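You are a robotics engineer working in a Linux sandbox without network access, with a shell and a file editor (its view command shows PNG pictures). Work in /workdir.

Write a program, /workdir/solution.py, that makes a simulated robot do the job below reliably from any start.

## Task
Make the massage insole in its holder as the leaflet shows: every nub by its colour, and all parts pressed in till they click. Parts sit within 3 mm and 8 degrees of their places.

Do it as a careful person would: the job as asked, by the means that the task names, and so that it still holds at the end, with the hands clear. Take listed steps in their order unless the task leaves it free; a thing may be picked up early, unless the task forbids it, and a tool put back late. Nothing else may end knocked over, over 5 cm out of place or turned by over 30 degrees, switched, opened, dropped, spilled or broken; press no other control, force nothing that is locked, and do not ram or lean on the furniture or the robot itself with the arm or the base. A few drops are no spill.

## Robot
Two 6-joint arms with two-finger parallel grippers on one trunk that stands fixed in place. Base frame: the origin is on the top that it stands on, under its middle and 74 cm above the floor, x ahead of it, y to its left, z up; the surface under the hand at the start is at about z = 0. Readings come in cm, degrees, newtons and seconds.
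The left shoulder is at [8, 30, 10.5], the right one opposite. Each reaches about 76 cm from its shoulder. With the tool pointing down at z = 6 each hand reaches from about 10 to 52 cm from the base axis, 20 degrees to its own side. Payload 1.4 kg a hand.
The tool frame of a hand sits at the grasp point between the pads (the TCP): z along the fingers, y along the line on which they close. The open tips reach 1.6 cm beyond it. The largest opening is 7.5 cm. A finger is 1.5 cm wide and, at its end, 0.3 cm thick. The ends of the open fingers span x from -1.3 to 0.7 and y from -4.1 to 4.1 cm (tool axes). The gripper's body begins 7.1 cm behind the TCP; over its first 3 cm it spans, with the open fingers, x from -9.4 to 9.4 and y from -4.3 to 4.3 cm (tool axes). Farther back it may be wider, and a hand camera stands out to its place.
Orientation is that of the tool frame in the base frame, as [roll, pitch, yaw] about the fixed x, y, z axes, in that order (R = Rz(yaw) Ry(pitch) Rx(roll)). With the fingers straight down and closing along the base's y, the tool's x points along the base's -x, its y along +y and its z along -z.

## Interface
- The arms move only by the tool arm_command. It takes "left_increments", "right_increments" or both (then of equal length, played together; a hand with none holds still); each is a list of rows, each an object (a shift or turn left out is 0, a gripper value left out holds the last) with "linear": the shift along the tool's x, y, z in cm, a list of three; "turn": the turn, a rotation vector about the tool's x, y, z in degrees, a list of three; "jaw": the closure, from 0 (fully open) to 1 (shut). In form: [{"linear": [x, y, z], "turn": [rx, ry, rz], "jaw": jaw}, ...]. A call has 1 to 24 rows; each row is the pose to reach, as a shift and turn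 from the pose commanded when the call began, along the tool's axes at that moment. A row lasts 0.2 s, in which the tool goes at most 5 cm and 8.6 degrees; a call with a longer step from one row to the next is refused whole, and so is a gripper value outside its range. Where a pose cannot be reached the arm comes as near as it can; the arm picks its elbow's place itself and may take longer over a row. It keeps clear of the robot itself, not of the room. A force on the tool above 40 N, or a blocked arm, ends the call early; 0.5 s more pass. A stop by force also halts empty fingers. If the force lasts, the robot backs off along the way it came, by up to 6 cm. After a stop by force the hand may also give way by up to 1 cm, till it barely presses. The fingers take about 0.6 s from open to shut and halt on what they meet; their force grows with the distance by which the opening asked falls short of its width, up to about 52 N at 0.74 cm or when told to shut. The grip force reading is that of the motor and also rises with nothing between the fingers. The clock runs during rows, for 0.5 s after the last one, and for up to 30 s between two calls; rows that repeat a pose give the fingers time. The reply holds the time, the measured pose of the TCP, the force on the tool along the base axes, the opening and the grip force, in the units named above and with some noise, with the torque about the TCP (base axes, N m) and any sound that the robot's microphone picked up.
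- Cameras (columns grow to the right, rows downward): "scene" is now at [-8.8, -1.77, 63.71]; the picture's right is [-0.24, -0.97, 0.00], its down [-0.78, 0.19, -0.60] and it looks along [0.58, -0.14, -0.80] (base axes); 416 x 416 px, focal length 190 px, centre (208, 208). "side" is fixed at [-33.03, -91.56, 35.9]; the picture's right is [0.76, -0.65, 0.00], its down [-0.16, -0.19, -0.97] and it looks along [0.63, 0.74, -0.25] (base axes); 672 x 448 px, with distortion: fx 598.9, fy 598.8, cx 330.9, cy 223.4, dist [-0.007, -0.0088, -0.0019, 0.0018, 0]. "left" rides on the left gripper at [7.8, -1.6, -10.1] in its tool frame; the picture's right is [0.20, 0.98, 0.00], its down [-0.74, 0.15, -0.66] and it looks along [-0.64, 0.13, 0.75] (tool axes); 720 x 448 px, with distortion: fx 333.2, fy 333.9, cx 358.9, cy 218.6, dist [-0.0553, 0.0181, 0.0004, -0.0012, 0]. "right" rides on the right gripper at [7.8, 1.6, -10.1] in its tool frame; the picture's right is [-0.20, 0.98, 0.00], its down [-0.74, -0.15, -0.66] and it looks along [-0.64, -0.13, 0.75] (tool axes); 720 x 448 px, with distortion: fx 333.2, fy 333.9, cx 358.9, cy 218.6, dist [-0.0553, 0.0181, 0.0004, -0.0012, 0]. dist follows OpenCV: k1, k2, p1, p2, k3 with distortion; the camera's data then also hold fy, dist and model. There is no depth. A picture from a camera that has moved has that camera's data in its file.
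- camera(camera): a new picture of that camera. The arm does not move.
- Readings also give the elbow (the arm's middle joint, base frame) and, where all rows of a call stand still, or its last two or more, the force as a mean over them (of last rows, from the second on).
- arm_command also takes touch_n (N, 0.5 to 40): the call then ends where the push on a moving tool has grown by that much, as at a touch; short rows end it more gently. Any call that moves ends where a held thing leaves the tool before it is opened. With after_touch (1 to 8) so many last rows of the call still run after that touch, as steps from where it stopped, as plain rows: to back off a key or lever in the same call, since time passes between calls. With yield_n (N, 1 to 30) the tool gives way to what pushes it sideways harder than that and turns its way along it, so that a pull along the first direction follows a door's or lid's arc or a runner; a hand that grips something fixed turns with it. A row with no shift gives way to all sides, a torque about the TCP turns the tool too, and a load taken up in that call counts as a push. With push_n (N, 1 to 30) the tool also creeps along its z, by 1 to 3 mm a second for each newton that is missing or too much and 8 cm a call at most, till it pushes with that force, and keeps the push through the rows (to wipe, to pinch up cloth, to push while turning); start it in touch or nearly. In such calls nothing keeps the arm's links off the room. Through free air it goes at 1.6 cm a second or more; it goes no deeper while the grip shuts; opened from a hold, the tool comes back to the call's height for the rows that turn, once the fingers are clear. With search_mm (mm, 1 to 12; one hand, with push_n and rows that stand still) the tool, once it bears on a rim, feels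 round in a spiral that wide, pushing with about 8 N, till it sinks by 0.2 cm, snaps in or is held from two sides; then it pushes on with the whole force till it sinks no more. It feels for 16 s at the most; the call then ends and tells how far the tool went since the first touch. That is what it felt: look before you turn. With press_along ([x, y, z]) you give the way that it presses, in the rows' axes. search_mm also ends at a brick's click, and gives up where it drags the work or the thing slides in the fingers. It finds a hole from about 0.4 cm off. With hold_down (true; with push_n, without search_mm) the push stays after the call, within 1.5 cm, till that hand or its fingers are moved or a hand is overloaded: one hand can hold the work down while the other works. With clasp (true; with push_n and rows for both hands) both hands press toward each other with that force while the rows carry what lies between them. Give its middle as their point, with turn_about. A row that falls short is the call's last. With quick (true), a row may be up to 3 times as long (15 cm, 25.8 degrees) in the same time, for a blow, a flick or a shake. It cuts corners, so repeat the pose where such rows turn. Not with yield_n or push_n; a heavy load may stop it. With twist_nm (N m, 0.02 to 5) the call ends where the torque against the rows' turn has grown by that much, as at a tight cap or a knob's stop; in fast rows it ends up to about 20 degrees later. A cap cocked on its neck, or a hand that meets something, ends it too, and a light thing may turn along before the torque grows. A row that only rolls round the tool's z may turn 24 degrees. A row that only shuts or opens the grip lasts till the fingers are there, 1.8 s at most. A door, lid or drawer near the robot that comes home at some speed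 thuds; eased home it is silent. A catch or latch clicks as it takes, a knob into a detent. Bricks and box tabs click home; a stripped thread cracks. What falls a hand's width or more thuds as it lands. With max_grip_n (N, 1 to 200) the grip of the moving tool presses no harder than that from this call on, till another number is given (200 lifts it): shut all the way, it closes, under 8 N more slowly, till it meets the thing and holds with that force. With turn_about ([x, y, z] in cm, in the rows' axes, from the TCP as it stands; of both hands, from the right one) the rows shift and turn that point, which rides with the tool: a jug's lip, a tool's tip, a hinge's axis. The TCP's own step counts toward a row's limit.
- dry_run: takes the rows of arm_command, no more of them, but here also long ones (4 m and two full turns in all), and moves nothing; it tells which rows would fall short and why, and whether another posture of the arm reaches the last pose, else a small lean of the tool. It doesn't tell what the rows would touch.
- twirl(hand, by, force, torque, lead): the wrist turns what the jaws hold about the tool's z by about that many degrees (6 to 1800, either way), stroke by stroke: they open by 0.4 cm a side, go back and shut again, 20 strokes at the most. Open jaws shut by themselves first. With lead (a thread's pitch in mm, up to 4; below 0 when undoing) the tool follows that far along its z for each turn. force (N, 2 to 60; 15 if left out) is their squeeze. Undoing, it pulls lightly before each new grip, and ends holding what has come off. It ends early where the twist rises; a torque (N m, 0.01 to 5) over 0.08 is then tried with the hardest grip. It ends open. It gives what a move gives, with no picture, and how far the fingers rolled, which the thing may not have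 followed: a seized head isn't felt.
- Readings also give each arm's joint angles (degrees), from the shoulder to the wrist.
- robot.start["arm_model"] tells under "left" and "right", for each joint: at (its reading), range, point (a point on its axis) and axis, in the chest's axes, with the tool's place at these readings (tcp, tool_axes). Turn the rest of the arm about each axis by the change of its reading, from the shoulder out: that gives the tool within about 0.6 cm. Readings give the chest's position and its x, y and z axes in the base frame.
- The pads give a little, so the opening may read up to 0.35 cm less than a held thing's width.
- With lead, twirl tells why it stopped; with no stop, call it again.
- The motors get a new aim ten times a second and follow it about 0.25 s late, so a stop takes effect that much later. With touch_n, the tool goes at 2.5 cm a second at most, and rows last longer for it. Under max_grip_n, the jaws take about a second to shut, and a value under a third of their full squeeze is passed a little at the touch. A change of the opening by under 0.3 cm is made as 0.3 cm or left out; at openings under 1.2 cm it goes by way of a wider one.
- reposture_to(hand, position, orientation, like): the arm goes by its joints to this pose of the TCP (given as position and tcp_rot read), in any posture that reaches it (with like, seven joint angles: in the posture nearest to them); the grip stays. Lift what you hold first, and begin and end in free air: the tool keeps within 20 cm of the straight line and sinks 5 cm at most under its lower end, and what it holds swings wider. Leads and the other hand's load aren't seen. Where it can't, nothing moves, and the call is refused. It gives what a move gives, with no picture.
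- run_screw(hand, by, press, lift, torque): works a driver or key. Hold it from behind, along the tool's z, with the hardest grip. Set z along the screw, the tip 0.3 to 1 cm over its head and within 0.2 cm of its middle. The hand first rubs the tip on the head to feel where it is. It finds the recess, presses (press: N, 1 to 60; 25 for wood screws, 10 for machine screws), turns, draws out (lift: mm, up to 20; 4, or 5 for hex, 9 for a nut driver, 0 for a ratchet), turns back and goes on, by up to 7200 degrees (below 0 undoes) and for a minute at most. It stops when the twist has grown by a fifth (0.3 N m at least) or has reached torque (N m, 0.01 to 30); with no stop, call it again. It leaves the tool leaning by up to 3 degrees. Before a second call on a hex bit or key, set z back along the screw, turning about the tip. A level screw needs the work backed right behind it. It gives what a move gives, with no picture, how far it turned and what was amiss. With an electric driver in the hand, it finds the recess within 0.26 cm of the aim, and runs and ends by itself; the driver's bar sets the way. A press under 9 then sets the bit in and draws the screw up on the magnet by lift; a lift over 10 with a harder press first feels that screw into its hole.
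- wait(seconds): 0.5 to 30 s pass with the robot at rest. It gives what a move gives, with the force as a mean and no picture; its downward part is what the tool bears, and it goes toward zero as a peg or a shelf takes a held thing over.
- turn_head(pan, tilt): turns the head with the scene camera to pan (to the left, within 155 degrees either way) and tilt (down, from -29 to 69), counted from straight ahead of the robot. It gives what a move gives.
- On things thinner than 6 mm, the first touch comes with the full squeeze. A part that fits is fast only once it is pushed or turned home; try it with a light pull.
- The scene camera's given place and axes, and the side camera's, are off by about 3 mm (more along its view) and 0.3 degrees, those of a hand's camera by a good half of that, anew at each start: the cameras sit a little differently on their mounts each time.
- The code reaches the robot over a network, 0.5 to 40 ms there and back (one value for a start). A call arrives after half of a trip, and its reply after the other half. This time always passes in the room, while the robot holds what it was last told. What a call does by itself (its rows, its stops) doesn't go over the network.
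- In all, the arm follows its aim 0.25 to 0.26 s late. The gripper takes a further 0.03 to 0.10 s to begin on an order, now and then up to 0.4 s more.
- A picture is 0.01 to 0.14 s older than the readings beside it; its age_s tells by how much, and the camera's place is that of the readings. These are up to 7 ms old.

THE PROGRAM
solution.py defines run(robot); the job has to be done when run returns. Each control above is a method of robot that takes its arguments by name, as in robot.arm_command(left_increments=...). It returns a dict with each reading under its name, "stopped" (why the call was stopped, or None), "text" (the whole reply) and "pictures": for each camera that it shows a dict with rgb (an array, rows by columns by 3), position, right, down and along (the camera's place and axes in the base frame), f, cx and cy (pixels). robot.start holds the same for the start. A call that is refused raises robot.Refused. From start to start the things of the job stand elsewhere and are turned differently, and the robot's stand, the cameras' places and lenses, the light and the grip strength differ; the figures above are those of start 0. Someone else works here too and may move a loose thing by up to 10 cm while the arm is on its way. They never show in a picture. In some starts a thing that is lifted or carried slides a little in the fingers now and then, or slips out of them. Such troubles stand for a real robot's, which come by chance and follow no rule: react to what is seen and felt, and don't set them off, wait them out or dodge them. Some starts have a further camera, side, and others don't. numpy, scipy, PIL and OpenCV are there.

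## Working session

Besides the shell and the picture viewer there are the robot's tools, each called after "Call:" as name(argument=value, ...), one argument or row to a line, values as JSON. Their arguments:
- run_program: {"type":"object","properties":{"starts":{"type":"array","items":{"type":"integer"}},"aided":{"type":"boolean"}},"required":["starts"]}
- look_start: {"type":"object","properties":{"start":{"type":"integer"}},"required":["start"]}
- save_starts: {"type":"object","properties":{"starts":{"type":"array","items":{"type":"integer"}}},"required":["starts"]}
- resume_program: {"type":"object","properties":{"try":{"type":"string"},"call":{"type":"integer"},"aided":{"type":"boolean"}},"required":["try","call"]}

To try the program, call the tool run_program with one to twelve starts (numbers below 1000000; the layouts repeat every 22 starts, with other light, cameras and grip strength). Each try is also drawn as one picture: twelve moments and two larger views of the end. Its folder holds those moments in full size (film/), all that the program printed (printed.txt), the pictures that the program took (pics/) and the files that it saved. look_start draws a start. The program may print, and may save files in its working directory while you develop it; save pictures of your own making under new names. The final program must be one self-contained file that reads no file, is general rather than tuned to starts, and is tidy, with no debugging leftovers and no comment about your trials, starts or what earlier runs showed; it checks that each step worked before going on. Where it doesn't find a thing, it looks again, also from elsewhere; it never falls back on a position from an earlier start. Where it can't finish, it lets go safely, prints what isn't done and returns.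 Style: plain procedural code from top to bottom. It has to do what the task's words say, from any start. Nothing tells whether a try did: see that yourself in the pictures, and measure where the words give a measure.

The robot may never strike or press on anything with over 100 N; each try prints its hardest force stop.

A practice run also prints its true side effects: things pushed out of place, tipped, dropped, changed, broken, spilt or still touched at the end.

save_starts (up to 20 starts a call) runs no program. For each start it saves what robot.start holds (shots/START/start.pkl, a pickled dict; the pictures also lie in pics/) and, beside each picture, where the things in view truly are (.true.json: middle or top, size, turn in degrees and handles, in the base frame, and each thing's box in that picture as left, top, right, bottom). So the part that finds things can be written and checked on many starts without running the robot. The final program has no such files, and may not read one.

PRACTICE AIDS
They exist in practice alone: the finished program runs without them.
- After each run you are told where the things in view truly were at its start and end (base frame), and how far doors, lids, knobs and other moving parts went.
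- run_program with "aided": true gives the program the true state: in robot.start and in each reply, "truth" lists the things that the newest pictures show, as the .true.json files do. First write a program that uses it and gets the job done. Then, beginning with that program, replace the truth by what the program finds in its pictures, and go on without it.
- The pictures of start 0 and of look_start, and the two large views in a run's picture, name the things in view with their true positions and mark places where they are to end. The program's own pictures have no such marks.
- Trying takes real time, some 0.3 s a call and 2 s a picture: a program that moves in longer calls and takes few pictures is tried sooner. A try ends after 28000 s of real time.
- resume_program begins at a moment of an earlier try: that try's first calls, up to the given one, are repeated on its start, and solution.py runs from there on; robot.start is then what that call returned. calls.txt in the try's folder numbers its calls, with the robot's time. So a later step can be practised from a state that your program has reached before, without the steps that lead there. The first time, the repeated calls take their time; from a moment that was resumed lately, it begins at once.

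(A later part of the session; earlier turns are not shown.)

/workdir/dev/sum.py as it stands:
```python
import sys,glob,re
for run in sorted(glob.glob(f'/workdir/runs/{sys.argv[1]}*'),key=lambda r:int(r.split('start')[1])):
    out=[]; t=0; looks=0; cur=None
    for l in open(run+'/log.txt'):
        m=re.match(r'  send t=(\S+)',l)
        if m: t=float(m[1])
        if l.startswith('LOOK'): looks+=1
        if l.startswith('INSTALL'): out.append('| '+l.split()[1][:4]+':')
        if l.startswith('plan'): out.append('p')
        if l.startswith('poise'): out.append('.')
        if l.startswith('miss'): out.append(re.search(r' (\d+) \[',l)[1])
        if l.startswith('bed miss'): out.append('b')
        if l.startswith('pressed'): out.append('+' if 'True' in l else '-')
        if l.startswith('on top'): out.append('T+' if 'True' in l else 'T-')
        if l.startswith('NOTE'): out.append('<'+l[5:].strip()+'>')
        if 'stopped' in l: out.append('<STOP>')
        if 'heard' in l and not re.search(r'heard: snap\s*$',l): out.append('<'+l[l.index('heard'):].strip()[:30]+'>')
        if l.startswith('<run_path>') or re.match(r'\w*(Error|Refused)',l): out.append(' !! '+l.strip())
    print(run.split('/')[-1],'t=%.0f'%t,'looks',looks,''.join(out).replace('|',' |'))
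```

Call:
run_program(
  starts=[16,17,18,19,20,21,26,27,28,29,30,31],
)

```text
start 16: the program ran to its end; ended at 423 s after 292 calls; force stops 0; side effects: none; picture: runs/018_start16/film.png
truly, at the start (base frame, cm): insole holder middle [36.2, 6.3, 1.5], turned -101.0 degrees; moulded footbed middle [36.1, 27.7, 2.1], turned -90.0 degrees; heel cushion middle [29.0, 40.5, 1.9], turned -90.0 degrees; arch support middle [41.0, 40.5, 2.1], turned -90.0 degrees; black massage nub middle [31.1, -15.9, 2.1], turned -89.0 degrees; yellow massage nub middle [43.1, -15.6, 2.1], turned -89.0 degrees; blue massage nub middle [25.1, -16.0, 2.1], turned -89.0 degrees; black massage nub middle [37.3, -21.7, 2.1], turned -89.0 degrees; yellow massage nub middle [31.3, -21.9, 2.1], turned -89.0 degrees; yellow massage nub middle [25.3, -22.0, 2.1], turned -89.0 degrees; blue massage nub middle [37.4, -27.7, 2.1], turned -89.0 degrees; blue massage nub middle [31.4, -27.9, 2.1], turned -89.0 degrees; black massage nub middle [25.4, -28.0, 2.1], turned -89.0 degrees; black massage nub middle [37.1, -15.7, 2.1], turned -89.0 degrees; footbed board middle [36.0, 33.5, 0.9], turned -90.0 degrees; nub board middle [34.3, -23.3, 0.9], turned -89.0 degrees
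truly, at the end (base frame, cm): insole holder middle [36.2, 6.3, 1.5], turned -101.0 degrees; moulded footbed middle [36.0, 5.5, 2.4], turned -102.0 degrees; heel cushion middle [26.5, 8.4, 2.9], turned -105.0 degrees; arch support middle [33.6, 6.1, 3.1], turned -102.0 degrees; black massage nub middle [29.9, 7.5, 3.1], turned -56.0 degrees; yellow massage nub middle [46.0, 2.2, 3.1], turned -70.0 degrees; blue massage nub middle [40.7, 4.3, 3.1], turned -71.0 degrees; black massage nub middle [43.7, 4.0, 3.1], turned -55.0 degrees; yellow massage nub middle [42.6, 1.2, 3.1], turned -56.0 degrees; yellow massage nub middle [40.8, 7.3, 3.1], turned -101.0 degrees; blue massage nub middle [39.4, 1.6, 3.1], turned -41.0 degrees; blue massage nub middle [44.0, 7.0, 3.1], turned -41.0 degrees; black massage nub middle [46.8, 5.1, 3.1], turned -11.0 degrees; black massage nub middle [37.7, 4.9, 3.1], turned -55.0 degrees; footbed board middle [36.0, 33.5, 0.9], turned -90.0 degrees; nub board middle [34.3, -23.4, 0.9], turned -89.0 degrees

start 17: the program ran to its end; ended at 475 s after 332 calls; force stops 0; side effects: none; picture: runs/018_start17/film.png
truly, at the start (base frame, cm): insole holder middle [31.8, -19.9, 1.5], turned -93.0 degrees; moulded footbed middle [31.6, 6.5, 2.1], turned -89.0 degrees; heel cushion middle [24.5, 19.2, 1.9], turned -89.0 degrees; arch support middle [36.5, 19.3, 2.1], turned -89.0 degrees; black massage nub middle [26.0, -35.5, 2.1], turned -87.0 degrees; yellow massage nub middle [38.0, -35.0, 2.1], turned -87.0 degrees; blue massage nub middle [20.0, -35.8, 2.1], turned -87.0 degrees; black massage nub middle [32.3, -41.3, 2.1], turned -87.0 degrees; yellow massage nub middle [26.3, -41.5, 2.1], turned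 -87.0 degrees; yellow massage nub middle [20.3, -41.8, 2.1], turned -87.0 degrees; blue massage nub middle [32.6, -47.3, 2.1], turned -87.0 degrees; blue massage nub middle [26.6, -47.5, 2.1], turned -87.0 degrees; black massage nub middle [20.6, -47.8, 2.1], turned -87.0 degrees; black massage nub middle [32.0, -35.3, 2.1], turned -87.0 degrees; footbed board middle [31.5, 12.3, 0.9], turned -89.0 degrees; work t-shirt middle [30.2, 48.2, 4.8], its own corners (two of the hem, then the upper outer ends) [[31.1, 38.8, 0.8], [28.3, 49.2, 0.6], [43.1, 40.1, 1.6], [24.3, 41.3, 0.5]], the middle of its top edge [33.5, 59.2, 0.8], 12% lying open
truly, at the end (base frame, cm): insole holder middle [31.8, -19.9, 1.5], turned -93.0 degrees; moulded footbed middle [31.7, -20.6, 2.4], turned -93.0 degrees; heel cushion middle [21.9, -19.2, 2.9], turned -94.0 degrees; arch support middle [29.2, -20.4, 3.1], turned -94.0 degrees; black massage nub middle [25.4, -19.6, 3.1], turned -18.0 degrees; yellow massage nub middle [42.1, -22.4, 3.1], turned -63.0 degrees; blue massage nub middle [36.5, -21.0, 3.1], turned 13.0 degrees; black massage nub middle [39.5, -20.9, 3.1], turned -48.0 degrees; yellow massage nub middle [38.9, -23.9, 3.1], turned -48.0 degrees; yellow massage nub middle [36.2, -18.0, 3.1], turned 27.0 degrees; blue massage nub middle [35.7, -23.9, 3.1], turned -33.0 degrees; blue massage nub middle [39.4, -17.9, 3.1], turned -32.0 degrees; black massage nub middle [42.4, -19.4, 3.1], turned -17.0 degrees; black massage nub middle [33.5, -20.9, 3.1], turned -62.0 degrees; footbed board middle [31.5, 12.3, 0.9], turned -89.0 degrees; work t-shirt middle [30.2, 48.2, 4.8], its own corners (two of the hem, then the upper outer ends) [[31.1, 38.8, 0.8], [28.3, 49.2, 0.6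], [43.1, 40.1, 1.6], [24.3, 41.3, 0.5]], the middle of its top edge [33.5, 59.2, 0.8], 12% lying open

start 18: the program ran to its end; ended at 370 s after 269 calls; force stops 0; side effects: none; picture: runs/018_start18/film.png
truly, at the start (base frame, cm): insole holder middle [31.3, 8.1, 1.5], turned -96.0 degrees; moulded footbed middle [31.7, 25.9, 2.1], turned -93.0 degrees; heel cushion middle [25.3, 39.0, 1.9], turned -93.0 degrees; arch support middle [37.3, 38.4, 2.1], turned -93.0 degrees; black massage nub middle [25.8, -12.7, 2.1], turned -91.0 degrees; yellow massage nub middle [37.8, -12.9, 2.1], turned -91.0 degrees; blue massage nub middle [19.8, -12.5, 2.1], turned -91.0 degrees; black massage nub middle [31.7, -18.8, 2.1], turned -91.0 degrees; yellow massage nub middle [25.7, -18.7, 2.1], turned -91.0 degrees; yellow massage nub middle [19.7, -18.5, 2.1], turned -91.0 degrees; blue massage nub middle [31.6, -24.8, 2.1], turned -91.0 degrees; blue massage nub middle [25.6, -24.7, 2.1], turned -91.0 degrees; black massage nub middle [19.6, -24.5, 2.1], turned -91.0 degrees; black massage nub middle [31.8, -12.8, 2.1], turned -91.0 degrees; footbed board middle [31.9, 31.7, 0.9], turned -93.0 degrees; nub board middle [28.7, -20.2, 0.9], turned -91.0 degrees
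truly, at the end (base frame, cm): insole holder middle [32.0, 5.6, 1.5], turned -105.0 degrees; moulded footbed middle [30.9, 4.4, 3.0], turned -92.0 degrees; heel cushion middle [21.1, 5.6, 3.7], turned -96.0 degrees; arch support middle [28.4, 4.5, 3.7], turned -92.0 degrees; black massage nub middle [24.6, 5.3, 3.8], turned -62.0 degrees; yellow massage nub middle [36.2, -16.1, 1.5], turned -5.0 degrees; blue massage nub middle [34.1, -0.9, 2.6], turned 98.0 degrees; black massage nub middle [41.9, -0.9, 2.6], turned -134.0 degrees; yellow massage nub middle [25.7, -18.7, 2.1], turned -91.0 degrees; yellow massage nub middle [19.7, -18.6, 2.1], turned -91.0 degrees; blue massage nub middle [31.6, -24.9, 2.1], turned -106.0 degrees; blue massage nub middle [38.5, 7.2, 3.9], turned -16.0 degrees; black massage nub middle [41.6, 5.8, 3.7], turned -1.0 degrees; black massage nub middle [32.7, 4.1, 3.6], turned -136.0 degrees; nub board middle [28.6, -20.3, 0.9], turned -91.0 degrees; footbed board middle [31.9, 31.6, 0.9], turned -93.0 degrees
62, in install
    grip = take(work, part)
  File "solution.py", line 850, in take
    raise Trouble(f'the {part.name} could not be picked up')
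<run_path>.Trouble: the blue nub could not be picked up

start 19: the program ran to its end; ended at 510 s after 332 calls; force stops 0; side effects: none; picture: runs/018_start19/film.png
truly, at the start (base frame, cm): insole holder middle [31.2, -20.5, 1.5], turned -88.0 degrees; moulded footbed middle [31.5, 6.3, 2.1], turned -86.0 degrees; heel cushion middle [23.7, 18.7, 1.9], turned -86.0 degrees; arch support middle [35.7, 19.4, 2.1], turned -86.0 degrees; black massage nub middle [26.4, -35.5, 2.1], turned -85.0 degrees; yellow massage nub middle [38.4, -34.6, 2.1], turned -85.0 degrees; blue massage nub middle [20.4, -36.0, 2.1], turned -85.0 degrees; black massage nub middle [32.9, -41.1, 2.1], turned -85.0 degrees; yellow massage nub middle [26.9, -41.5, 2.1], turned -85.0 degrees; yellow massage nub middle [20.9, -42.0, 2.1], turned -85.0 degrees; blue massage nub middle [33.3, -47.0, 2.1], turned -85.0 degrees; blue massage nub middle [27.4, -47.5, 2.1], turned -85.0 degrees; black massage nub middle [21.4, -48.0, 2.1], turned -85.0 degrees; black massage nub middle [32.4, -35.1, 2.1], turned -85.0 degrees; work t-shirt middle [30.2, 48.2, 4.8], its own corners (two of the hem, then the upper outer ends) [[31.1, 38.8, 0.8], [28.3, 49.2, 0.6], [43.1, 40.1, 1.6], [24.3, 41.3, 0.5]], the middle of its top edge [33.5, 59.2, 0.8], 12% lying open; footbed board middle [31.1, 12.1, 0.9], turned -86.0 degrees
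truly, at the end (base frame, cm): insole holder middle [31.2, -20.5, 1.5], turned -88.0 degrees; moulded footbed middle [31.3, -21.1, 2.4], turned -89.0 degrees; heel cushion middle [21.5, -20.4, 2.9], turned -83.0 degrees; arch support middle [28.9, -21.1, 3.1], turned -90.0 degrees; black massage nub middle [25.0, -20.5, 3.1], turned -44.0 degrees; yellow massage nub middle [41.8, -22.1, 3.1], turned -59.0 degrees; blue massage nub middle [36.2, -21.2, 3.1], turned 17.0 degrees; black massage nub middle [39.2, -20.8, 3.1], turned -43.0 degrees; yellow massage nub middle [38.8, -23.9, 3.1], turned -46.0 degrees; yellow massage nub middle [35.6, -18.2, 3.1], turned 2.0 degrees; blue massage nub middle [35.6, -24.1, 3.1], turned -29.0 degrees; blue massage nub middle [38.8, -17.9, 3.1], turned -28.0 degrees; black massage nub middle [41.9, -19.1, 3.1], turned -14.0 degrees; black massage nub middle [33.2, -21.3, 3.1], turned -59.0 degrees; work t-shirt middle [30.2, 48.2, 4.8], its own corners (two of the hem, then the upper outer ends) [[31.1, 38.8, 0.8], [28.3, 49.2, 0.6], [43.1, 40.1, 1.6], [24.3, 41.3, 0.5]], the middle of its top edge [33.5, 59.2, 0.8], 12% lying open; footbed board middle [31.1, 12.1, 0.9], turned -86.0 degrees

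start 20: the program ran to its end; ended at 488 s after 329 calls; force stops 0; side effects: none; picture: runs/018_start20/film.png
truly, at the start (base frame, cm): insole holder middle [30.5, -19.2, 1.5], turned -94.0 degrees; moulded footbed middle [31.2, 6.9, 2.1], turned -93.0 degrees; heel cushion middle [24.9, 20.1, 1.9], turned -93.0 degrees; arch support middle [36.8, 19.4, 2.1], turned -93.0 degrees; black massage nub middle [28.0, -34.0, 2.1], turned -90.0 degrees; yellow massage nub middle [40.0, -34.0, 2.1], turned -90.0 degrees; blue massage nub middle [22.0, -34.0, 2.1], turned -90.0 degrees; black massage nub middle [34.0, -40.0, 2.1], turned -90.0 degrees; yellow massage nub middle [28.0, -40.0, 2.1], turned -90.0 degrees; yellow massage nub middle [22.0, -40.0, 2.1], turned -90.0 degrees; blue massage nub middle [34.0, -46.0, 2.1], turned -90.0 degrees; blue massage nub middle [28.0, -46.0, 2.1], turned -90.0 degrees; black massage nub middle [22.0, -46.0, 2.1], turned -90.0 degrees; black massage nub middle [34.0, -34.0, 2.1], turned -90.0 degrees; footbed board middle [31.5, 12.7, 0.9], turned -93.0 degrees; work t-shirt middle [30.2, 48.2, 4.8], its own corners (two of the hem, then the upper outer ends) [[31.1, 38.8, 0.8], [28.3, 49.2, 0.6], [43.1, 40.1, 1.6], [24.3, 41.3, 0.5]], the middle of its top edge [33.5, 59.2, 0.8], 12% lying open
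truly, at the end (base frame, cm): insole holder middle [30.5, -19.2, 1.5], turned -94.0 degrees; moulded footbed middle [30.5, -19.9, 2.4], turned -93.0 degrees; heel cushion middle [20.7, -18.3, 2.9], turned -100.0 degrees; arch support middle [28.0, -19.7, 3.1], turned -97.0 degrees; black massage nub middle [24.2, -18.8, 3.1], turned -64.0 degrees; yellow massage nub middle [40.8, -21.8, 3.1], turned -78.0 degrees; blue massage nub middle [35.3, -20.4, 3.1], turned 13.0 degrees; black massage nub middle [38.3, -20.3, 3.1], turned -49.0 degrees; yellow massage nub middle [37.6, -23.2, 3.1], turned -49.0 degrees; yellow massage nub middle [35.0, -17.4, 3.1], turned 12.0 degrees; blue massage nub middle [34.4, -23.3, 3.1], turned -49.0 degrees; blue massage nub middle [38.2, -17.3, 3.1], turned -33.0 degrees; black massage nub middle [41.2, -18.8, 3.1], turned -18.0 degrees; black massage nub middle [32.3, -20.2, 3.1], turned -63.0 degrees; work t-shirt middle [30.2, 48.2, 4.8], its own corners (two of the hem, then the upper outer ends) [[31.1, 38.8, 0.8], [28.3, 49.2, 0.6], [43.1, 40.1, 1.6], [24.3, 41.3, 0.5]], the middle of its top edge [33.5, 59.2, 0.8], 12% lying open; footbed board middle [31.4, 12.7, 0.9], turned -93.0 degrees

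start 21: the program ran to its end; ended at 507 s after 335 calls; force stops 0; side effects: none; picture: runs/018_start21/film.png
truly, at the start (base frame, cm): insole holder middle [30.6, -18.0, 1.5], turned -84.0 degrees; moulded footbed middle [31.1, 7.7, 2.1], turned -90.0 degrees; heel cushion middle [24.0, 20.5, 1.9], turned -90.0 degrees; arch support middle [36.0, 20.5, 2.1], turned -90.0 degrees; black massage nub middle [25.6, -34.7, 2.1], turned -84.0 degrees; yellow massage nub middle [37.5, -33.3, 2.1], turned -84.0 degrees; blue massage nub middle [19.6, -35.3, 2.1], turned -84.0 degrees; black massage nub middle [32.2, -40.0, 2.1], turned -84.0 degrees; yellow massage nub middle [26.3, -40.6, 2.1], turned -84.0 degrees; yellow massage nub middle [20.3, -41.3, 2.1], turned -84.0 degrees; blue massage nub middle [32.9, -45.9, 2.1], turned -84.0 degrees; blue massage nub middle [26.9, -46.6, 2.1], turned -84.0 degrees; black massage nub middle [21.0, -47.2, 2.1], turned -84.0 degrees; black massage nub middle [31.6, -34.0, 2.1], turned -84.0 degrees; footbed board middle [31.0, 13.5, 0.9], turned -90.0 degrees; work t-shirt middle [30.2, 48.2, 4.8], its own corners (two of the hem, then the upper outer ends) [[31.1, 38.8, 0.8], [28.3, 49.2, 0.6], [43.1, 40.1, 1.6], [24.3, 41.3, 0.5]], the middle of its top edge [33.5, 59.2, 0.8], 12% lying open
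truly, at the end (base frame, cm): insole holder middle [30.6, -18.0, 1.5], turned -84.0 degrees; moulded footbed middle [30.7, -18.8, 2.4], turned -84.0 degrees; heel cushion middle [20.8, -18.9, 2.9], turned -86.0 degrees; arch support middle [28.2, -19.0, 3.1], turned -87.0 degrees; black massage nub middle [24.3, -18.7, 3.1], turned -8.0 degrees; yellow massage nub middle [41.2, -19.0, 3.1], turned -55.0 degrees; blue massage nub middle [35.5, -18.5, 3.1], turned 35.0 degrees; black massage nub middle [38.5, -17.9, 3.1], turned -39.0 degrees; yellow massage nub middle [38.3, -21.0, 3.1], turned -39.0 degrees; yellow massage nub middle [34.7, -15.6, 3.1], turned 36.0 degrees; blue massage nub middle [35.1, -21.5, 3.1], turned -39.0 degrees; blue massage nub middle [37.9, -15.0, 3.1], turned -23.0 degrees; black massage nub middle [41.1, -16.0, 3.1], turned -9.0 degrees; black massage nub middle [32.5, -18.8, 3.1], turned -54.0 degrees; footbed board middle [31.0, 13.5, 0.9], turned -90.0 degrees; work t-shirt middle [30.2, 48.2, 4.8], its own corners (two of the hem, then the upper outer ends) [[31.1, 38.8, 0.8], [28.3, 49.2, 0.6], [43.1, 40.1, 1.6], [24.3, 41.3, 0.5]], the middle of its top edge [33.5, 59.2, 0.8], 12% lying open

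start 26: the program ran to its end; ended at 487 s after 328 calls; force stops 0; side effects: none; picture: runs/018_start26/film.png
truly, at the start (base frame, cm): insole holder middle [32.1, 7.8, 1.5], turned -84.0 degrees; moulded footbed middle [31.7, 27.6, 2.1], turned -90.0 degrees; heel cushion middle [24.7, 40.4, 1.9], turned -90.0 degrees; arch support middle [36.7, 40.4, 2.1], turned -90.0 degrees; black massage nub middle [28.3, -13.9, 2.1], turned -92.0 degrees; yellow massage nub middle [40.3, -14.3, 2.1], turned -92.0 degrees; blue massage nub middle [22.3, -13.7, 2.1], turned -92.0 degrees; black massage nub middle [34.1, -20.1, 2.1], turned -92.0 degrees; yellow massage nub middle [28.1, -19.9, 2.1], turned -92.0 degrees; yellow massage nub middle [22.1, -19.7, 2.1], turned -92.0 degrees; blue massage nub middle [33.9, -26.1, 2.1], turned -92.0 degrees; blue massage nub middle [27.9, -25.9, 2.1], turned -92.0 degrees; black massage nub middle [21.9, -25.7, 2.1], turned -92.0 degrees; black massage nub middle [34.3, -14.1, 2.1], turned -92.0 degrees; footbed board middle [31.7, 33.4, 0.9], turned -90.0 degrees; nub board middle [31.0, -21.5, 0.9], turned -92.0 degrees
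truly, at the end (base frame, cm): insole holder middle [32.1, 7.8, 1.5], turned -84.0 degrees; moulded footbed middle [32.2, 7.0, 2.4], turned -84.0 degrees; heel cushion middle [22.3, 7.0, 2.9], turned -86.0 degrees; arch support middle [29.7, 6.8, 3.1], turned -84.0 degrees; black massage nub middle [25.8, 7.1, 3.1], turned -54.0 degrees; yellow massage nub middle [42.7, 6.8, 3.1], turned -68.0 degrees; blue massage nub middle [37.0, 7.3, 3.1], turned -70.0 degrees; black massage nub middle [40.0, 7.9, 3.1], turned -53.0 degrees; yellow massage nub middle [39.8, 4.8, 3.1], turned 172.0 degrees; yellow massage nub middle [36.2, 10.2, 3.1], turned -39.0 degrees; blue massage nub middle [36.6, 4.3, 3.1], turned -128.0 degrees; blue massage nub middle [39.4, 10.8, 3.1], turned -39.0 degrees; black massage nub middle [42.6, 9.8, 3.1], turned -9.0 degrees; black massage nub middle [34.0, 7.0, 3.1], turned -84.0 degrees; footbed board middle [31.7, 33.4, 0.9], turned -90.0 degrees; nub board middle [31.0, -21.6, 0.9], turned -92.0 degrees

start 27: the program ran to its end; ended at 244 s after 188 calls; force stops 0; side effects: none; picture: runs/018_start27/film.png
truly, at the start (base frame, cm): insole holder middle [32.2, 11.7, 1.5], turned -85.0 degrees; moulded footbed middle [31.1, 27.7, 2.1], turned -90.0 degrees; heel cushion middle [24.0, 40.5, 1.9], turned -90.0 degrees; arch support middle [36.0, 40.5, 2.1], turned -90.0 degrees; black massage nub middle [28.2, -13.2, 2.1], turned -92.0 degrees; yellow massage nub middle [40.2, -13.7, 2.1], turned -92.0 degrees; blue massage nub middle [22.2, -13.0, 2.1], turned -92.0 degrees; black massage nub middle [34.0, -19.5, 2.1], turned -92.0 degrees; yellow massage nub middle [28.0, -19.2, 2.1], turned -92.0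 degrees; yellow massage nub middle [22.0, -19.0, 2.1], turned -92.0 degrees; blue massage nub middle [33.7, -25.5, 2.1], turned -92.0 degrees; blue massage nub middle [27.7, -25.2, 2.1], turned -92.0 degrees; black massage nub middle [21.7, -25.0, 2.1], turned -92.0 degrees; black massage nub middle [34.2, -13.5, 2.1], turned -92.0 degrees; footbed board middle [31.0, 33.5, 0.9], turned -90.0 degrees; nub board middle [30.9, -20.8, 0.9], turned -92.0 degrees
truly, at the end (base frame, cm): insole holder middle [32.2, 11.7, 1.5], turned -85.0 degrees; moulded footbed middle [32.2, 10.8, 2.4], turned -86.0 degrees; heel cushion middle [22.3, 11.1, 2.9], turned -88.0 degrees; arch support middle [29.7, 10.8, 3.1], turned -85.0 degrees; black massage nub middle [25.8, 11.1, 3.1], turned -72.0 degrees; yellow massage nub middle [40.1, -13.7, 2.1], turned -92.0 degrees; blue massage nub middle [22.1, -13.0, 2.1], turned -92.0 degrees; black massage nub middle [40.0, 11.5, 3.1], turned -71.0 degrees; yellow massage nub middle [27.9, -19.2, 2.1], turned -92.0 degrees; yellow massage nub middle [21.9, -19.0, 2.1], turned -92.0 degrees; blue massage nub middle [33.7, -25.4, 2.1], turned -92.0 degrees; blue massage nub middle [27.7, -25.2, 2.1], turned -92.0 degrees; black massage nub middle [21.7, -25.0, 2.1], turned -92.0 degrees; black massage nub middle [34.0, 10.8, 3.1], turned -41.0 degrees; nub board middle [30.9, -20.8, 0.9], turned -92.0 degrees; massage insole leaflet middle [58.4, 11.4, 13.3], turned -91.0 degrees
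2, in install
    grip = take(work, part)
  File "solution.py", line 850, in take
    raise Trouble(f'the {part.name} could not be picked up')
<run_path>.Trouble: the black nub could not be picked up

start 28: the program ran to its end; ended at 411 s after 287 calls; force stops 0; side effects: none; picture: runs/018_start28/film.png
truly, at the start (base frame, cm): insole holder middle [32.3, -18.7, 1.5], turned -90.0 degrees; moulded footbed middle [32.8, 6.1, 2.1], turned -89.0 degrees; heel cushion middle [25.5, 18.8, 1.9], turned -89.0 degrees; arch support middle [37.5, 19.0, 2.1], turned -89.0 degrees; black massage nub middle [27.1, -33.4, 2.1], turned -93.0 degrees; yellow massage nub middle [39.1, -33.9, 2.1], turned -93.0 degrees; blue massage nub middle [21.1, -33.1, 2.1], turned -93.0 degrees; black massage nub middle [32.8, -39.6, 2.1], turned -93.0 degrees; yellow massage nub middle [26.8, -39.4, 2.1], turned -93.0 degrees; yellow massage nub middle [20.8, -39.1, 2.1], turned -93.0 degrees; blue massage nub middle [32.6, -45.6, 2.1], turned -93.0 degrees; blue massage nub middle [26.6, -45.4, 2.1], turned -93.0 degrees; black massage nub middle [20.6, -45.1, 2.1], turned -93.0 degrees; black massage nub middle [33.1, -33.6, 2.1], turned -93.0 degrees; footbed board middle [32.7, 11.9, 0.9], turned -89.0 degrees; work t-shirt middle [30.2, 48.2, 4.8], its own corners (two of the hem, then the upper outer ends) [[31.1, 38.8, 0.8], [28.3, 49.2, 0.6], [43.1, 40.1, 1.6], [24.3, 41.3, 0.5]], the middle of its top edge [33.5, 59.2, 0.8], 12% lying open
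truly, at the end (base frame, cm): insole holder middle [32.3, -18.7, 1.5], turned -90.0 degrees; moulded footbed middle [32.3, -19.5, 2.4], turned -89.0 degrees; heel cushion middle [22.4, -18.6, 2.9], turned -90.0 degrees; arch support middle [29.8, -19.4, 3.1], turned -92.0 degrees; black massage nub middle [25.9, -18.8, 3.1], turned -60.0 degrees; yellow massage nub middle [42.7, -20.7, 3.1], turned -75.0 degrees; blue massage nub middle [37.1, -19.6, 3.1], turned -29.0 degrees; black massage nub middle [40.1, -19.3, 3.1], turned -60.0 degrees; yellow massage nub middle [39.7, -22.3, 3.1], turned -59.0 degrees; yellow massage nub middle [36.6, -16.7, 3.1], turned 1.0 degrees; blue massage nub middle [36.5, -22.6, 3.1], turned -44.0 degrees; blue massage nub middle [39.8, -16.3, 3.1], turned -29.0 degrees; black massage nub middle [42.9, -17.6, 3.1], turned -45.0 degrees; black massage nub middle [34.1, -19.7, 3.1], turned -74.0 degrees; footbed board middle [32.6, 11.9, 0.9], turned -89.0 degrees; nub board middle [29.7, -41.0, 0.9], turned -93.0 degrees

start 29: the program ran to its end; ended at 407 s after 282 calls; force stops 0; side effects: none; picture: runs/018_start29/film.png
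truly, at the start (base frame, cm): insole holder middle [32.8, -18.7, 1.5], turned -87.0 degrees; moulded footbed middle [29.9, 6.7, 2.1], turned -94.0 degrees; heel cushion middle [23.8, 20.0, 1.9], turned -94.0 degrees; arch support middle [35.8, 19.2, 2.1], turned -94.0 degrees; black massage nub middle [25.0, -35.8, 2.1], turned -84.0 degrees; yellow massage nub middle [36.9, -34.6, 2.1], turned -84.0 degrees; blue massage nub middle [19.0, -36.4, 2.1], turned -84.0 degrees; black massage nub middle [31.6, -41.2, 2.1], turned -84.0 degrees; yellow massage nub middle [25.6, -41.8, 2.1], turned -84.0 degrees; yellow massage nub middle [19.6, -42.4, 2.1], turned -84.0 degrees; blue massage nub middle [32.2, -47.1, 2.1], turned -84.0 degrees; blue massage nub middle [26.2, -47.7, 2.1], turned -84.0 degrees; black massage nub middle [20.2, -48.3, 2.1], turned -84.0 degrees; black massage nub middle [31.0, -35.2, 2.1], turned -84.0 degrees; nub board middle [28.7, -42.9, 0.9], turned -84.0 degrees; work t-shirt middle [30.2, 48.2, 4.8], its own corners (two of the hem, then the upper outer ends) [[31.1, 38.8, 0.8], [28.3, 49.2, 0.6], [43.1, 40.1, 1.6], [24.3, 41.3, 0.5]], the middle of its top edge [33.5, 59.2, 0.8], 12% lying open
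truly, at the end (base frame, cm): insole holder middle [32.8, -18.7, 1.5], turned -87.0 degrees; moulded footbed middle [32.9, -19.4, 2.4], turned -87.0 degrees; heel cushion middle [23.0, -19.0, 2.9], turned -91.0 degrees; arch support middle [30.5, -19.4, 3.1], turned -89.0 degrees; black massage nub middle [26.6, -19.0, 3.1], turned -57.0 degrees; yellow massage nub middle [43.4, -20.0, 3.1], turned -57.0 degrees; blue massage nub middle [37.8, -19.3, 3.1], turned 19.0 degrees; black massage nub middle [40.8, -18.8, 3.1], turned -41.0 degrees; yellow massage nub middle [40.4, -21.9, 3.1], turned -41.0 degrees; yellow massage nub middle [37.1, -16.3, 3.1], turned 3.0 degrees; blue massage nub middle [37.3, -22.3, 3.1], turned -41.0 degrees; blue massage nub middle [40.3, -15.9, 3.1], turned -26.0 degrees; black massage nub middle [43.5, -17.0, 3.1], turned -11.0 degrees; black massage nub middle [34.8, -19.5, 3.1], turned -57.0 degrees; nub board middle [28.7, -42.9, 0.9], turned -84.0 degrees; work t-shirt middle [30.2, 48.2, 4.8], its own corners (two of the hem, then the upper outer ends) [[31.1, 38.8, 0.8], [28.3, 49.2, 0.6], [43.1, 40.1, 1.6], [24.3, 41.3, 0.5]], the middle of its top edge [33.5, 59.2, 0.8], 12% lying open

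start 30: the program ran to its end; ended at 30 s after 27 calls; force stops 0; side effects: none; picture: runs/018_start30/film.png
truly, at the start (base frame, cm): insole holder middle [32.8, 8.7, 1.5], turned -94.0 degrees; moulded footbed middle [31.6, 27.0, 2.1], turned -88.0 degrees; heel cushion middle [24.0, 39.6, 1.9], turned -88.0 degrees; arch support middle [36.0, 40.0, 2.1], turned -88.0 degrees; black massage nub middle [27.7, -13.1, 2.1], turned -92.0 degrees; yellow massage nub middle [39.7, -13.5, 2.1], turned -92.0 degrees; blue massage nub middle [21.7, -12.9, 2.1], turned -92.0 degrees; black massage nub middle [33.5, -19.3, 2.1], turned -92.0 degrees; yellow massage nub middle [27.5, -19.1, 2.1], turned -92.0 degrees; yellow massage nub middle [21.5, -18.9, 2.1], turned -92.0 degrees; blue massage nub middle [33.3, -25.3, 2.1], turned -92.0 degrees; blue massage nub middle [27.3, -25.1, 2.1], turned -92.0 degrees; black massage nub middle [21.3, -24.9, 2.1], turned -92.0 degrees; black massage nub middle [33.7, -13.3, 2.1], turned -92.0 degrees; footbed board middle [31.3, 32.8, 0.9], turned -88.0 degrees; nub board middle [30.5, -20.7, 0.9], turned -92.0 degrees
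truly, at the end (base frame, cm): insole holder middle [32.8, 8.7, 1.5], turned -94.0 degrees; moulded footbed middle [32.0, 8.0, 2.9], turned -95.0 degrees; heel cushion middle [24.0, 39.6, 1.9], turned -88.0 degrees; black massage nub middle [27.7, -13.1, 2.1], turned -92.0 degrees; yellow massage nub middle [39.7, -13.5, 2.1], turned -92.0 degrees; blue massage nub middle [21.7, -12.9, 2.1], turned -92.0 degrees; black massage nub middle [33.5, -19.3, 2.1], turned -92.0 degrees; yellow massage nub middle [27.5, -19.1, 2.1], turned -92.0 degrees; yellow massage nub middle [21.5, -18.9, 2.1], turned -92.0 degrees; blue massage nub middle [33.3, -25.3, 2.1], turned -92.0 degrees; blue massage nub middle [27.3, -25.1, 2.1], turned -92.0 degrees; black massage nub middle [21.3, -24.9, 2.1], turned -92.0 degrees; black massage nub middle [33.7, -13.3, 2.1], turned -92.0 degrees; nub board middle [30.5, -20.7, 0.9], turned -92.0 degrees; footbed board middle [31.3, 32.8, 0.9], turned -88.0 degrees; massage insole leaflet middle [59.5, 4.4, 13.3], turned -90.0 degrees
    r = _send(arm, aims, jaw, **options)
  File "solution.py", line 499, in send
    read(arm, reply)
    ~~~~^^^^^^^^^^^^
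  File "solution.py", line 438, in read
    raise Dropped
<run_path>.Dropped

start 31: the program ran to its end; ended at 209 s after 164 calls; force stops 0; side effects: none; picture: runs/018_start31/film.png
truly, at the start (base frame, cm): insole holder middle [31.8, 7.9, 1.5], turned -89.0 degrees; moulded footbed middle [30.8, 24.1, 2.1], turned -94.0 degrees; heel cushion middle [24.6, 37.3, 1.9], turned -94.0 degrees; arch support middle [36.6, 36.5, 2.1], turned -94.0 degrees; black massage nub middle [27.4, -13.2, 2.1], turned -88.0 degrees; yellow massage nub middle [39.4, -12.8, 2.1], turned -88.0 degrees; blue massage nub middle [21.4, -13.4, 2.1], turned -88.0 degrees; black massage nub middle [33.6, -19.0, 2.1], turned -88.0 degrees; yellow massage nub middle [27.6, -19.2, 2.1], turned -88.0 degrees; yellow massage nub middle [21.6, -19.4, 2.1], turned -88.0 degrees; blue massage nub middle [33.8, -25.0, 2.1], turned -88.0 degrees; blue massage nub middle [27.8, -25.2, 2.1], turned -88.0 degrees; black massage nub middle [21.8, -25.4, 2.1], turned -88.0 degrees; black massage nub middle [33.4, -13.0, 2.1], turned -88.0 degrees; footbed board middle [31.1, 29.9, 0.9], turned -94.0 degrees; nub board middle [30.7, -20.6, 0.9], turned -88.0 degrees
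truly, at the end (base frame, cm): insole holder middle [31.8, 7.9, 1.5], turned -89.0 degrees; moulded footbed middle [32.0, 7.0, 2.4], turned -89.0 degrees; heel cushion middle [22.1, 7.7, 2.9], turned -95.0 degrees; arch support middle [29.5, 7.0, 3.1], turned -89.0 degrees; black massage nub middle [25.6, 7.6, 3.1], turned -74.0 degrees; yellow massage nub middle [39.4, -12.8, 2.1], turned -88.0 degrees; blue massage nub middle [21.4, -13.4, 2.1], turned -88.0 degrees; black massage nub middle [33.6, -19.1, 2.1], turned -80.0 degrees; yellow massage nub middle [27.6, -19.2, 2.1], turned -88.0 degrees; yellow massage nub middle [21.6, -19.4, 2.1], turned -88.0 degrees; blue massage nub middle [33.8, -25.0, 2.1], turned -88.0 degrees; blue massage nub middle [27.8, -25.2, 2.1], turned -88.0 degrees; black massage nub middle [21.8, -25.4, 2.1], turned -88.0 degrees; black massage nub middle [33.8, 6.8, 3.1], turned -148.0 degrees; nub board middle [30.6, -20.6, 0.9], turned -88.0 degrees; footbed board middle [31.1, 29.9, 0.9], turned -94.0 degrees
2, in install
    grip = take(work, part)
  File "solution.py", line 850, in take
    raise Trouble(f'the {part.name} could not be picked up')
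<run_path>.Trouble: the black nub could not be picked up
```

```bash
cd /workdir/dev; python3 sum.py 018
```

```text
018_start16 t=423 looks 64 ppb....b | blac:pp0.1+ | heel:pp0..1+ | arch:pp<slid [-0.06  0.01 -0.22  0.05 -0.21 -0.17]>0.1+ | blac:p0....<lost in hand>1.2+ | blac:p<lost in hand>0....1....2+ | blac:p0.1+ | blue:p0....1..2+ | blue:p0...1+ | blue:p0....1.2+ | yell:p0....1+ | yell:p0...1+ | yell:p0..1+
018_start17 t=474 looks 76 pp<slid [-0.07 -0.02 -0.37 -0.16 -0.29  0.54]>b...b..b...b... | blac:pp0..1+ | heel:pp<slid [-0.19  0.04 -0.09  0.61 -0.18 -1.72]>0.1..2-T+ | arch:pp0.1+ | blac:p00....1+ | blac:p0....1+ | blac:p0...1+ | blue:pp0.1+ | blue:pp<slid [-0.18 -0.02 -0.15 -0.01  0.07  0.  ]>0....1+ | blue:p0..1+ | yell:pp0..1..2+ | yell:pp00..1..2+ | yell:pp0..1....2+
018_start18 t=370 looks 58 ppb....b..b | blac:pp0....1+ | heel:pp0...1..2+ | arch:pp<slid [-0.03 -0.01 -0.22  0.06 -0.34  0.03]>0....1+ | blac:p0.1+ | blac:p0..<lost in hand>1..2+ | blac:pp0...1..2+ | blue:pp0...1+ | blue:p0..1+ | blue:p<heard: pop, pop>ppppppp !! <run_path>.Trouble: the blue nub could not be picked up
018_start19 t=510 looks 71 pp<slid [-0.16 -0.2  -0.19  1.82  2.46  3.48]>b..b...b.b.... | blac:pp0...1+ | heel:pp<slid [-0.24  0.02 -0.13  0.88  0.21 -2.82]>0.1-T+ | arch:ppp<lost in hand>0...<slid [-0.21  0.01 -0.18 -0.07 -0.    0.47]>1+ | blac:p0..1+ | blac:p<lost in hand>0....<lost in hand>1..<lost in hand>2...<lost in hand>3..<lost in hand>4..<lost in hand>5+ | blac:p0....1.2+ | blue:p0..1+ | blue:p0....1+ | blue:p0....1+ | yell:p0..1+ | yell:p<lost in hand>0..<lost in hand>1.<lost in hand>2....<lost in hand>3+ | yell:p0.1+
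018_start20 t=488 looks 69 ppp<slid [-0.1  -0.07  0.24 -0.77  3.31  1.7 ]>b...b...b | blac:pp0..1+ | heel:pp0..1...2...3...4....5+ | arch:pp<lost in hand>0....<slid [-0.27  0.01 -0.13 -0.13 -0.08  1.22]>1....2+ | blac:p0.1+ | blac:p0..1+ | blac:p<lost in hand>0..1..2+ | blue:p0..1+ | blue:p0..1+ | blue:p0..1+ | yell:p0....1..2+ | yell:p0...1+ | yell:p0..1+
018_start21 t=507 looks 74 ppb....b | blac:pp<slid [-0.16 -0.02 -0.15 -0.01  0.07  0.  ]>0..1..2+ | heel:pp0..1....2...3...4....50....1.2+ | arch:pp0....1+ | blac:p0....1+ | blac:p0....1+ | blac:pp0...1+ | blue:p0...1+ | blue:pp<slid [-0.17 -0.01 -0.12 -0.01  0.04 -0.  ]>0....1+ | blue:p0...1+ | yell:pp0....1.2+ | yell:pp0....1+ | yell:pp<lost in hand>0....<lost in hand>1+
018_start26 t=487 looks 67 ppb | blac:pp0....1+ | heel:p<moved heel cushion [-6.7  13.62]>p0.1....2-T+ | arch:pp0...1+ | blac:p0.1+ | blac:p<lost in hand>0.1+ | blac:ppp0....1+ | blue:p0...1+ | blue:p0..1+ | blue:p0..1...2+ | yell:pp0....1.2+ | yell:p0....1+ | yell:p0....1....2+
018_start27 t=244 looks 43 ppb...b.b | blac:ppp0..1+ | heel:p<moved heel cushion [-7.44 12.72]>p<slid [-0.24  0.05 -0.03  0.15 -0.07 -0.03]>0..1...2+ | arch:pp0....1+ | blac:p0..1+ | blac:p<lost in hand>0.1+ | blac:pppppppp !! <run_path>.Trouble: the black nub could not be picked up
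018_start28 t=411 looks 63 pp<slid [-0.09  0.01 -0.2  -1.04 -0.36 -0.17]>b...b...b..b | blac:pp0..1+ | heel:p<moved footbed [-2.84 -1.98]>p0..1+ | arch:pp0...1+ | blac:pp0..1+ | blac:p0.1+ | blac:p0....1+ | blue:p0...1+ | blue:p0..1+ | blue:p0.1+ | yell:p0..1+ | yell:p0...1+ | yell:p0....1+
018_start29 t=407 looks 59 ppb | blac:pp0...1+ | heel:pp0....1+ | arch:pp<lost in hand>0.<slid [-0.16  0.04 -0.26 -0.06 -0.26  0.26]>1+ | blac:p0...1+ | blac:p0..1+ | blac:p0....1+ | blue:p0.1+ | blue:p0.1+ | blue:p0..1+ | yell:p0....1+ | yell:p0....1+ | yell:p0...1+
018_start30 t=28 looks 7 pp<lost in hand><slid [-0.38 -0.03  0.55  2.96  7.46  2.22]>b....<lost in hand>b !! <run_path>.Dropped
018_start31 t=209 looks 39 ppb.b.b....b. | blac:pp0..1+ | heel:pp<slid [-0.14  0.03 -0.16 -0.03 -0.33 -0.01]>0..1....2+ | arch:pp0..1+ | blac:p0....1+ | blac:pppppppp !! <run_path>.Trouble: the black nub could not be picked up
```

```bash
cd /workdir/runs; for s in 27 31; do echo == $s; tac 018_start$s/log.txt | awk '{print} /INSTALL/{exit}' | tac | cut -c1-220 | head -32; done
```

```text
== 27
INSTALL black nub
plan black nub left score 11.4 tilt 33 turns -75 -30
  send t=205.8 right 2 None  at [39.15 11.35 11.26] slack [ 0.16  1.08 -0.93  1.32  0.01  0.17] F [-5.7, -5.6, -2.4] gap 1.91 0.2  
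  send t=209.7 right 17 None  at [ 39.47 -29.5   13.53] slack [-0.32 -0.79  0.08  0.32 -0.41 -0.12] F [6.0, 0.3, 2.2] gap 1.91 0.1  
  send t=215.1 left 25 None  at [ 23.31 -23.48   8.65] slack [0. 0. 0. 0. 0. 0.] F [-2.5, 5.9, -2.0] gap 3.09 0.1  left hand out of reach, approached as far as the arm can: row 24 (row 24: the arm would meet the other ar
  send t=216.5 left 2 0.65  at [ 23.01 -23.6    7.8 ] slack [0. 0. 0. 0. 0. 0.] F [1.1, -1.0, 1.0] gap 2.6 0.1  left hand out of reach, approached as far as the arm can: row 1 (row 1: the arm would meet the other arm; sh
LOOK 36 left
  fit 36 any n 191 share 0.88 at [ 27.71 -19.64   2.17] yaw -3.3 slant 0.9 moved [ 0.13 -0.    0.15 -0.15 -0.06  0.3 ] sd [0.01 0.01 0.01 0.05 0.04 0.04]
  learn left [ 0.01  0.84 -0.46  1.49  1.27 -1.72] left over z 0.22 slant 0.59
plan black nub left score 11.4 tilt 33 turns -75 -30
  send t=218.9 left 1 None  at [ 22.98 -23.52   7.66] slack [0. 0. 0. 0. 0. 0.] F [0.4, 2.7, -0.7] gap 2.6 0.0  left hand out of reach, approached as far as the arm can: row 1 (row 1: the arm would meet the other arm; sh
  send t=220.3 left 1 0.65  at [ 22.92 -23.66   7.6 ] slack [0. 0. 0. 0. 0. 0.] F [0.9, -2.1, 0.5] gap 2.6 0.0  left hand out of reach, approached as far as the arm can: row 1 (row 1: the arm would meet the other arm; sh
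LOOK 37 left
  fit 37 any n 193 share 0.89 at [ 27.63 -19.52   1.99] yaw -2.8 slant 0.6 moved [ 0.01 -0.02 -0.03 -0.02 -0.03  0.01] sd [0.01 0.01 0.01 0.05 0.04 0.04]
  learn left [ 0.01  0.83 -0.35  1.58  1.31 -1.61] left over z 0.12 slant 0.42
plan black nub left score 11.4 tilt 33 turns -75 -30
  send t=222.6 left 1 None  at [ 22.91 -23.58   7.52] slack [0. 0. 0. 0. 0. 0.] F [0.4, 3.5, -0.5] gap 2.6 0.1  left hand out of reach, approached as far as the arm can: row 1 (row 1: the arm would meet the other arm; sh
  send t=224.0 left 1 0.65  at [ 22.88 -23.69   7.32] slack [0. 0. 0. 0. 0. 0.] F [0.1, 1.1, -0.1] gap 2.6 0.1  left hand out of reach, approached as far as the arm can: row 1 (row 1: the arm would meet the other arm; sh
LOOK 38 left
  fit 38 any n 194 share 0.89 at [ 27.6  -19.42   1.94] yaw -2.7 slant 0.4 moved [ 0.01 -0.01  0.02  0.05 -0.06  0.02] sd [0.01 0.01 0.01 0.05 0.04 0.04]
  learn left [ 0.01  0.84 -0.3   1.63  1.32 -1.53] left over z 0.09 slant 0.28
plan black nub left score 11.4 tilt 33 turns -75 -30
  send t=226.8 left 1 None  at [ 22.9  -23.61   7.29] slack [0. 0. 0. 0. 0. 0.] F [-0.7, 2.8, -0.9] gap 2.6 0.0  left hand out of reach, approached as far as the arm can: row 1 (row 1: the arm would meet the other arm; s
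  send t=228.2 left 1 0.65  at [ 22.86 -23.7    7.26] slack [0. 0. 0. 0. 0. 0.] F [2.9, -4.8, 1.4] gap 2.6 0.1  left hand out of reach, approached as far as the arm can: row 1 (row 1: the arm would meet the other arm; sh
LOOK 39 left
  fit 39 any n 194 share 0.89 at [ 27.57 -19.37   1.88] yaw -2.6 slant 0.3 moved [-0.01 -0.   -0.02 -0.05  0.04 -0.01] sd [0.01 0.01 0.01 0.05 0.04 0.04]
  learn left [ 0.01  0.83 -0.24  1.67  1.34 -1.51] left over z 0.05 slant 0.22
plan black nub left score 11.4 tilt 33 turns -75 -30
  send t=231.2 left 1 None  at [ 22.84 -23.66   7.35] slack [0. 0. 0. 0. 0. 0.] F [-1.8, 5.0, -2.5] gap 2.6 0.1  left hand out of reach, approached as far as the arm can: row 1 (row 1: the arm would meet the other arm; s
  send t=232.6 left 1 0.65  at [ 22.85 -23.68   7.15] slack [0. 0. 0. 0. 0. 0.] F [1.3, -3.1, 0.8] gap 2.6 0.1  left hand out of reach, approached as far as the arm can: row 1 (row 1: the arm would meet the other arm; sh
LOOK 40 left
  fit 40 any n 196 share 0.89 at [ 27.55 -19.33   1.86] yaw -2.6 slant 0.2 moved [-0.    0.    0.01  0.04 -0.    0.03] sd [0.01 0.01 0.01 0.05 0.04 0.04]
== 31
INSTALL black nub
plan black nub right score 12.6 tilt 18 turns 15 45
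  send t=181.4 right 1 None  at [33.    6.35  5.12] slack [ 0.29  1.4  -8.58  7.84  0.19  0.09] F [4.7, 4.9, 1.1] gap 1.93 0.1  
  send t=184.1 right 11 None  at [ 32.73 -20.01   5.55] slack [ 0.95 -1.07 -4.46  4.82 -0.26  0.43] F [2.5, 2.3, 1.3] gap 1.9 0.1  
  send t=185.3 right 1 0.65  at [ 33.13 -19.83   4.2 ] slack [ 1.24 -0.54 -3.89  4.92  0.26  1.14] F [0.1, 0.2, 1.5] gap 2.6 0.0  
LOOK 32 right
  fit 32 any n 158 share 0.93 at [ 27.09 -19.44   1.77] yaw 2.5 slant 0.7 moved [-0.09  0.02  0.02 -0.46  0.13 -0.01] sd [0.   0.   0.01 0.03 0.04 0.03]
  learn right [-0.01  0.22  0.13  1.16  0.58 -0.59] left over z -0.02 slant 0.32
plan black nub right score 12.6 tilt 18 turns 15 45
  send t=187.3 right 2 None  at [ 32.77 -20.27   5.64] slack [ 1.   -1.02 -5.53  5.46  0.28  0.86] F [2.8, 1.1, -0.4] gap 2.6 0.1  
  send t=188.0 right 1 None  at [ 32.67 -19.88   5.82] slack [ 1.53 -0.44 -5.74  5.75  0.64  1.31] F [-0.6, -1.0, -1.9] gap 2.6 0.0  
  send t=188.7 right 1 0.65  at [ 33.19 -19.73   4.23] slack [ 1.48 -0.37 -4.09  5.41  0.41  1.37] F [-1.9, -1.2, 1.6] gap 2.6 0.1  
LOOK 33 right
  fit 33 any n 145 share 0.89 at [ 27.09 -19.22   1.75] yaw 1.3 slant 0.3 moved [ 0.   -0.03 -0.03  0.02  0.01  0.01] sd [0.   0.01 0.01 0.03 0.04 0.03]
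  learn right [-0.01  0.2   0.1   1.12  0.58 -0.47] left over z -0.03 slant 0.22
plan black nub right score 12.6 tilt 18 turns 15 45
  send t=190.8 right 2 None  at [ 33.02 -20.16   5.55] slack [ 0.84 -1.38 -5.4   5.78  0.37  0.99] F [-1.5, 0.7, -2.2] gap 2.6 0.1  
  send t=191.5 right 1 None  at [ 32.8  -19.78   5.73] slack [ 1.4  -0.86 -5.53  5.87 -0.17  1.36] F [-1.6, -1.3, -1.8] gap 2.6 0.0  
  send t=192.2 right 1 0.65  at [ 33.19 -19.72   4.21] slack [ 1.35 -0.25 -4.25  5.54  0.27  1.35] F [0.1, 0.7, 2.0] gap 2.6 0.0  
LOOK 34 right
  fit 34 any n 148 share 0.88 at [ 27.13 -19.16   1.78] yaw 1.3 slant 0.2 moved [ 0.    0.02  0.01 -0.08 -0.08  0.06] sd [0.   0.   0.01 0.03 0.04 0.03]
  learn right [-0.01  0.18  0.1   1.1   0.56 -0.35] left over z -0.01 slant 0.14
plan black nub right score 12.6 tilt 18 turns 15 45
  send t=194.2 right 2 None  at [ 32.93 -20.27   5.52] slack [ 1.12 -1.16 -5.69  5.86  0.39  0.88] F [0.5, 1.0, -3.4] gap 2.6 0.1  
  send t=194.9 right 1 None  at [ 32.8  -19.87   5.67] slack [ 1.48 -0.58 -5.99  6.25  0.43  1.64] F [-0.3, -1.4, -0.7] gap 2.6 0.1  
  send t=195.6 right 1 0.65  at [ 33.08 -19.69   4.18] slack [ 1.42 -0.25 -4.38  5.43  0.35  1.41] F [0.1, -0.6, 1.4] gap 2.6 0.1  
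LOOK 35 right
  fit 35 any n 152 share 0.92 at [ 27.12 -19.09   1.79] yaw 1.1 slant 0.2 moved [-0.02  0.03  0.01  0.14  0.09 -0.08] sd [0.   0.   0.01 0.03 0.04 0.03]
  learn right [-0.01  0.16  0.11  1.07  0.57 -0.39] left over z -0.00 slant 0.12
plan black nub right score 12.6 tilt 18 turns 15 45
  send t=197.5 right 2 None  at [ 32.82 -20.28   5.55] slack [ 1.07 -1.12 -5.65  5.78  0.31  1.02] F [-1.0, 0.1, -2.9] gap 2.6 0.2  
  send t=198.2 right 1 None  at [ 32.68 -19.84   5.66] slack [ 1.49 -0.49 -6.08  6.12 -0.21  1.4 ] F [-2.3, -1.2, -1.9] gap 2.6 0.1  
```

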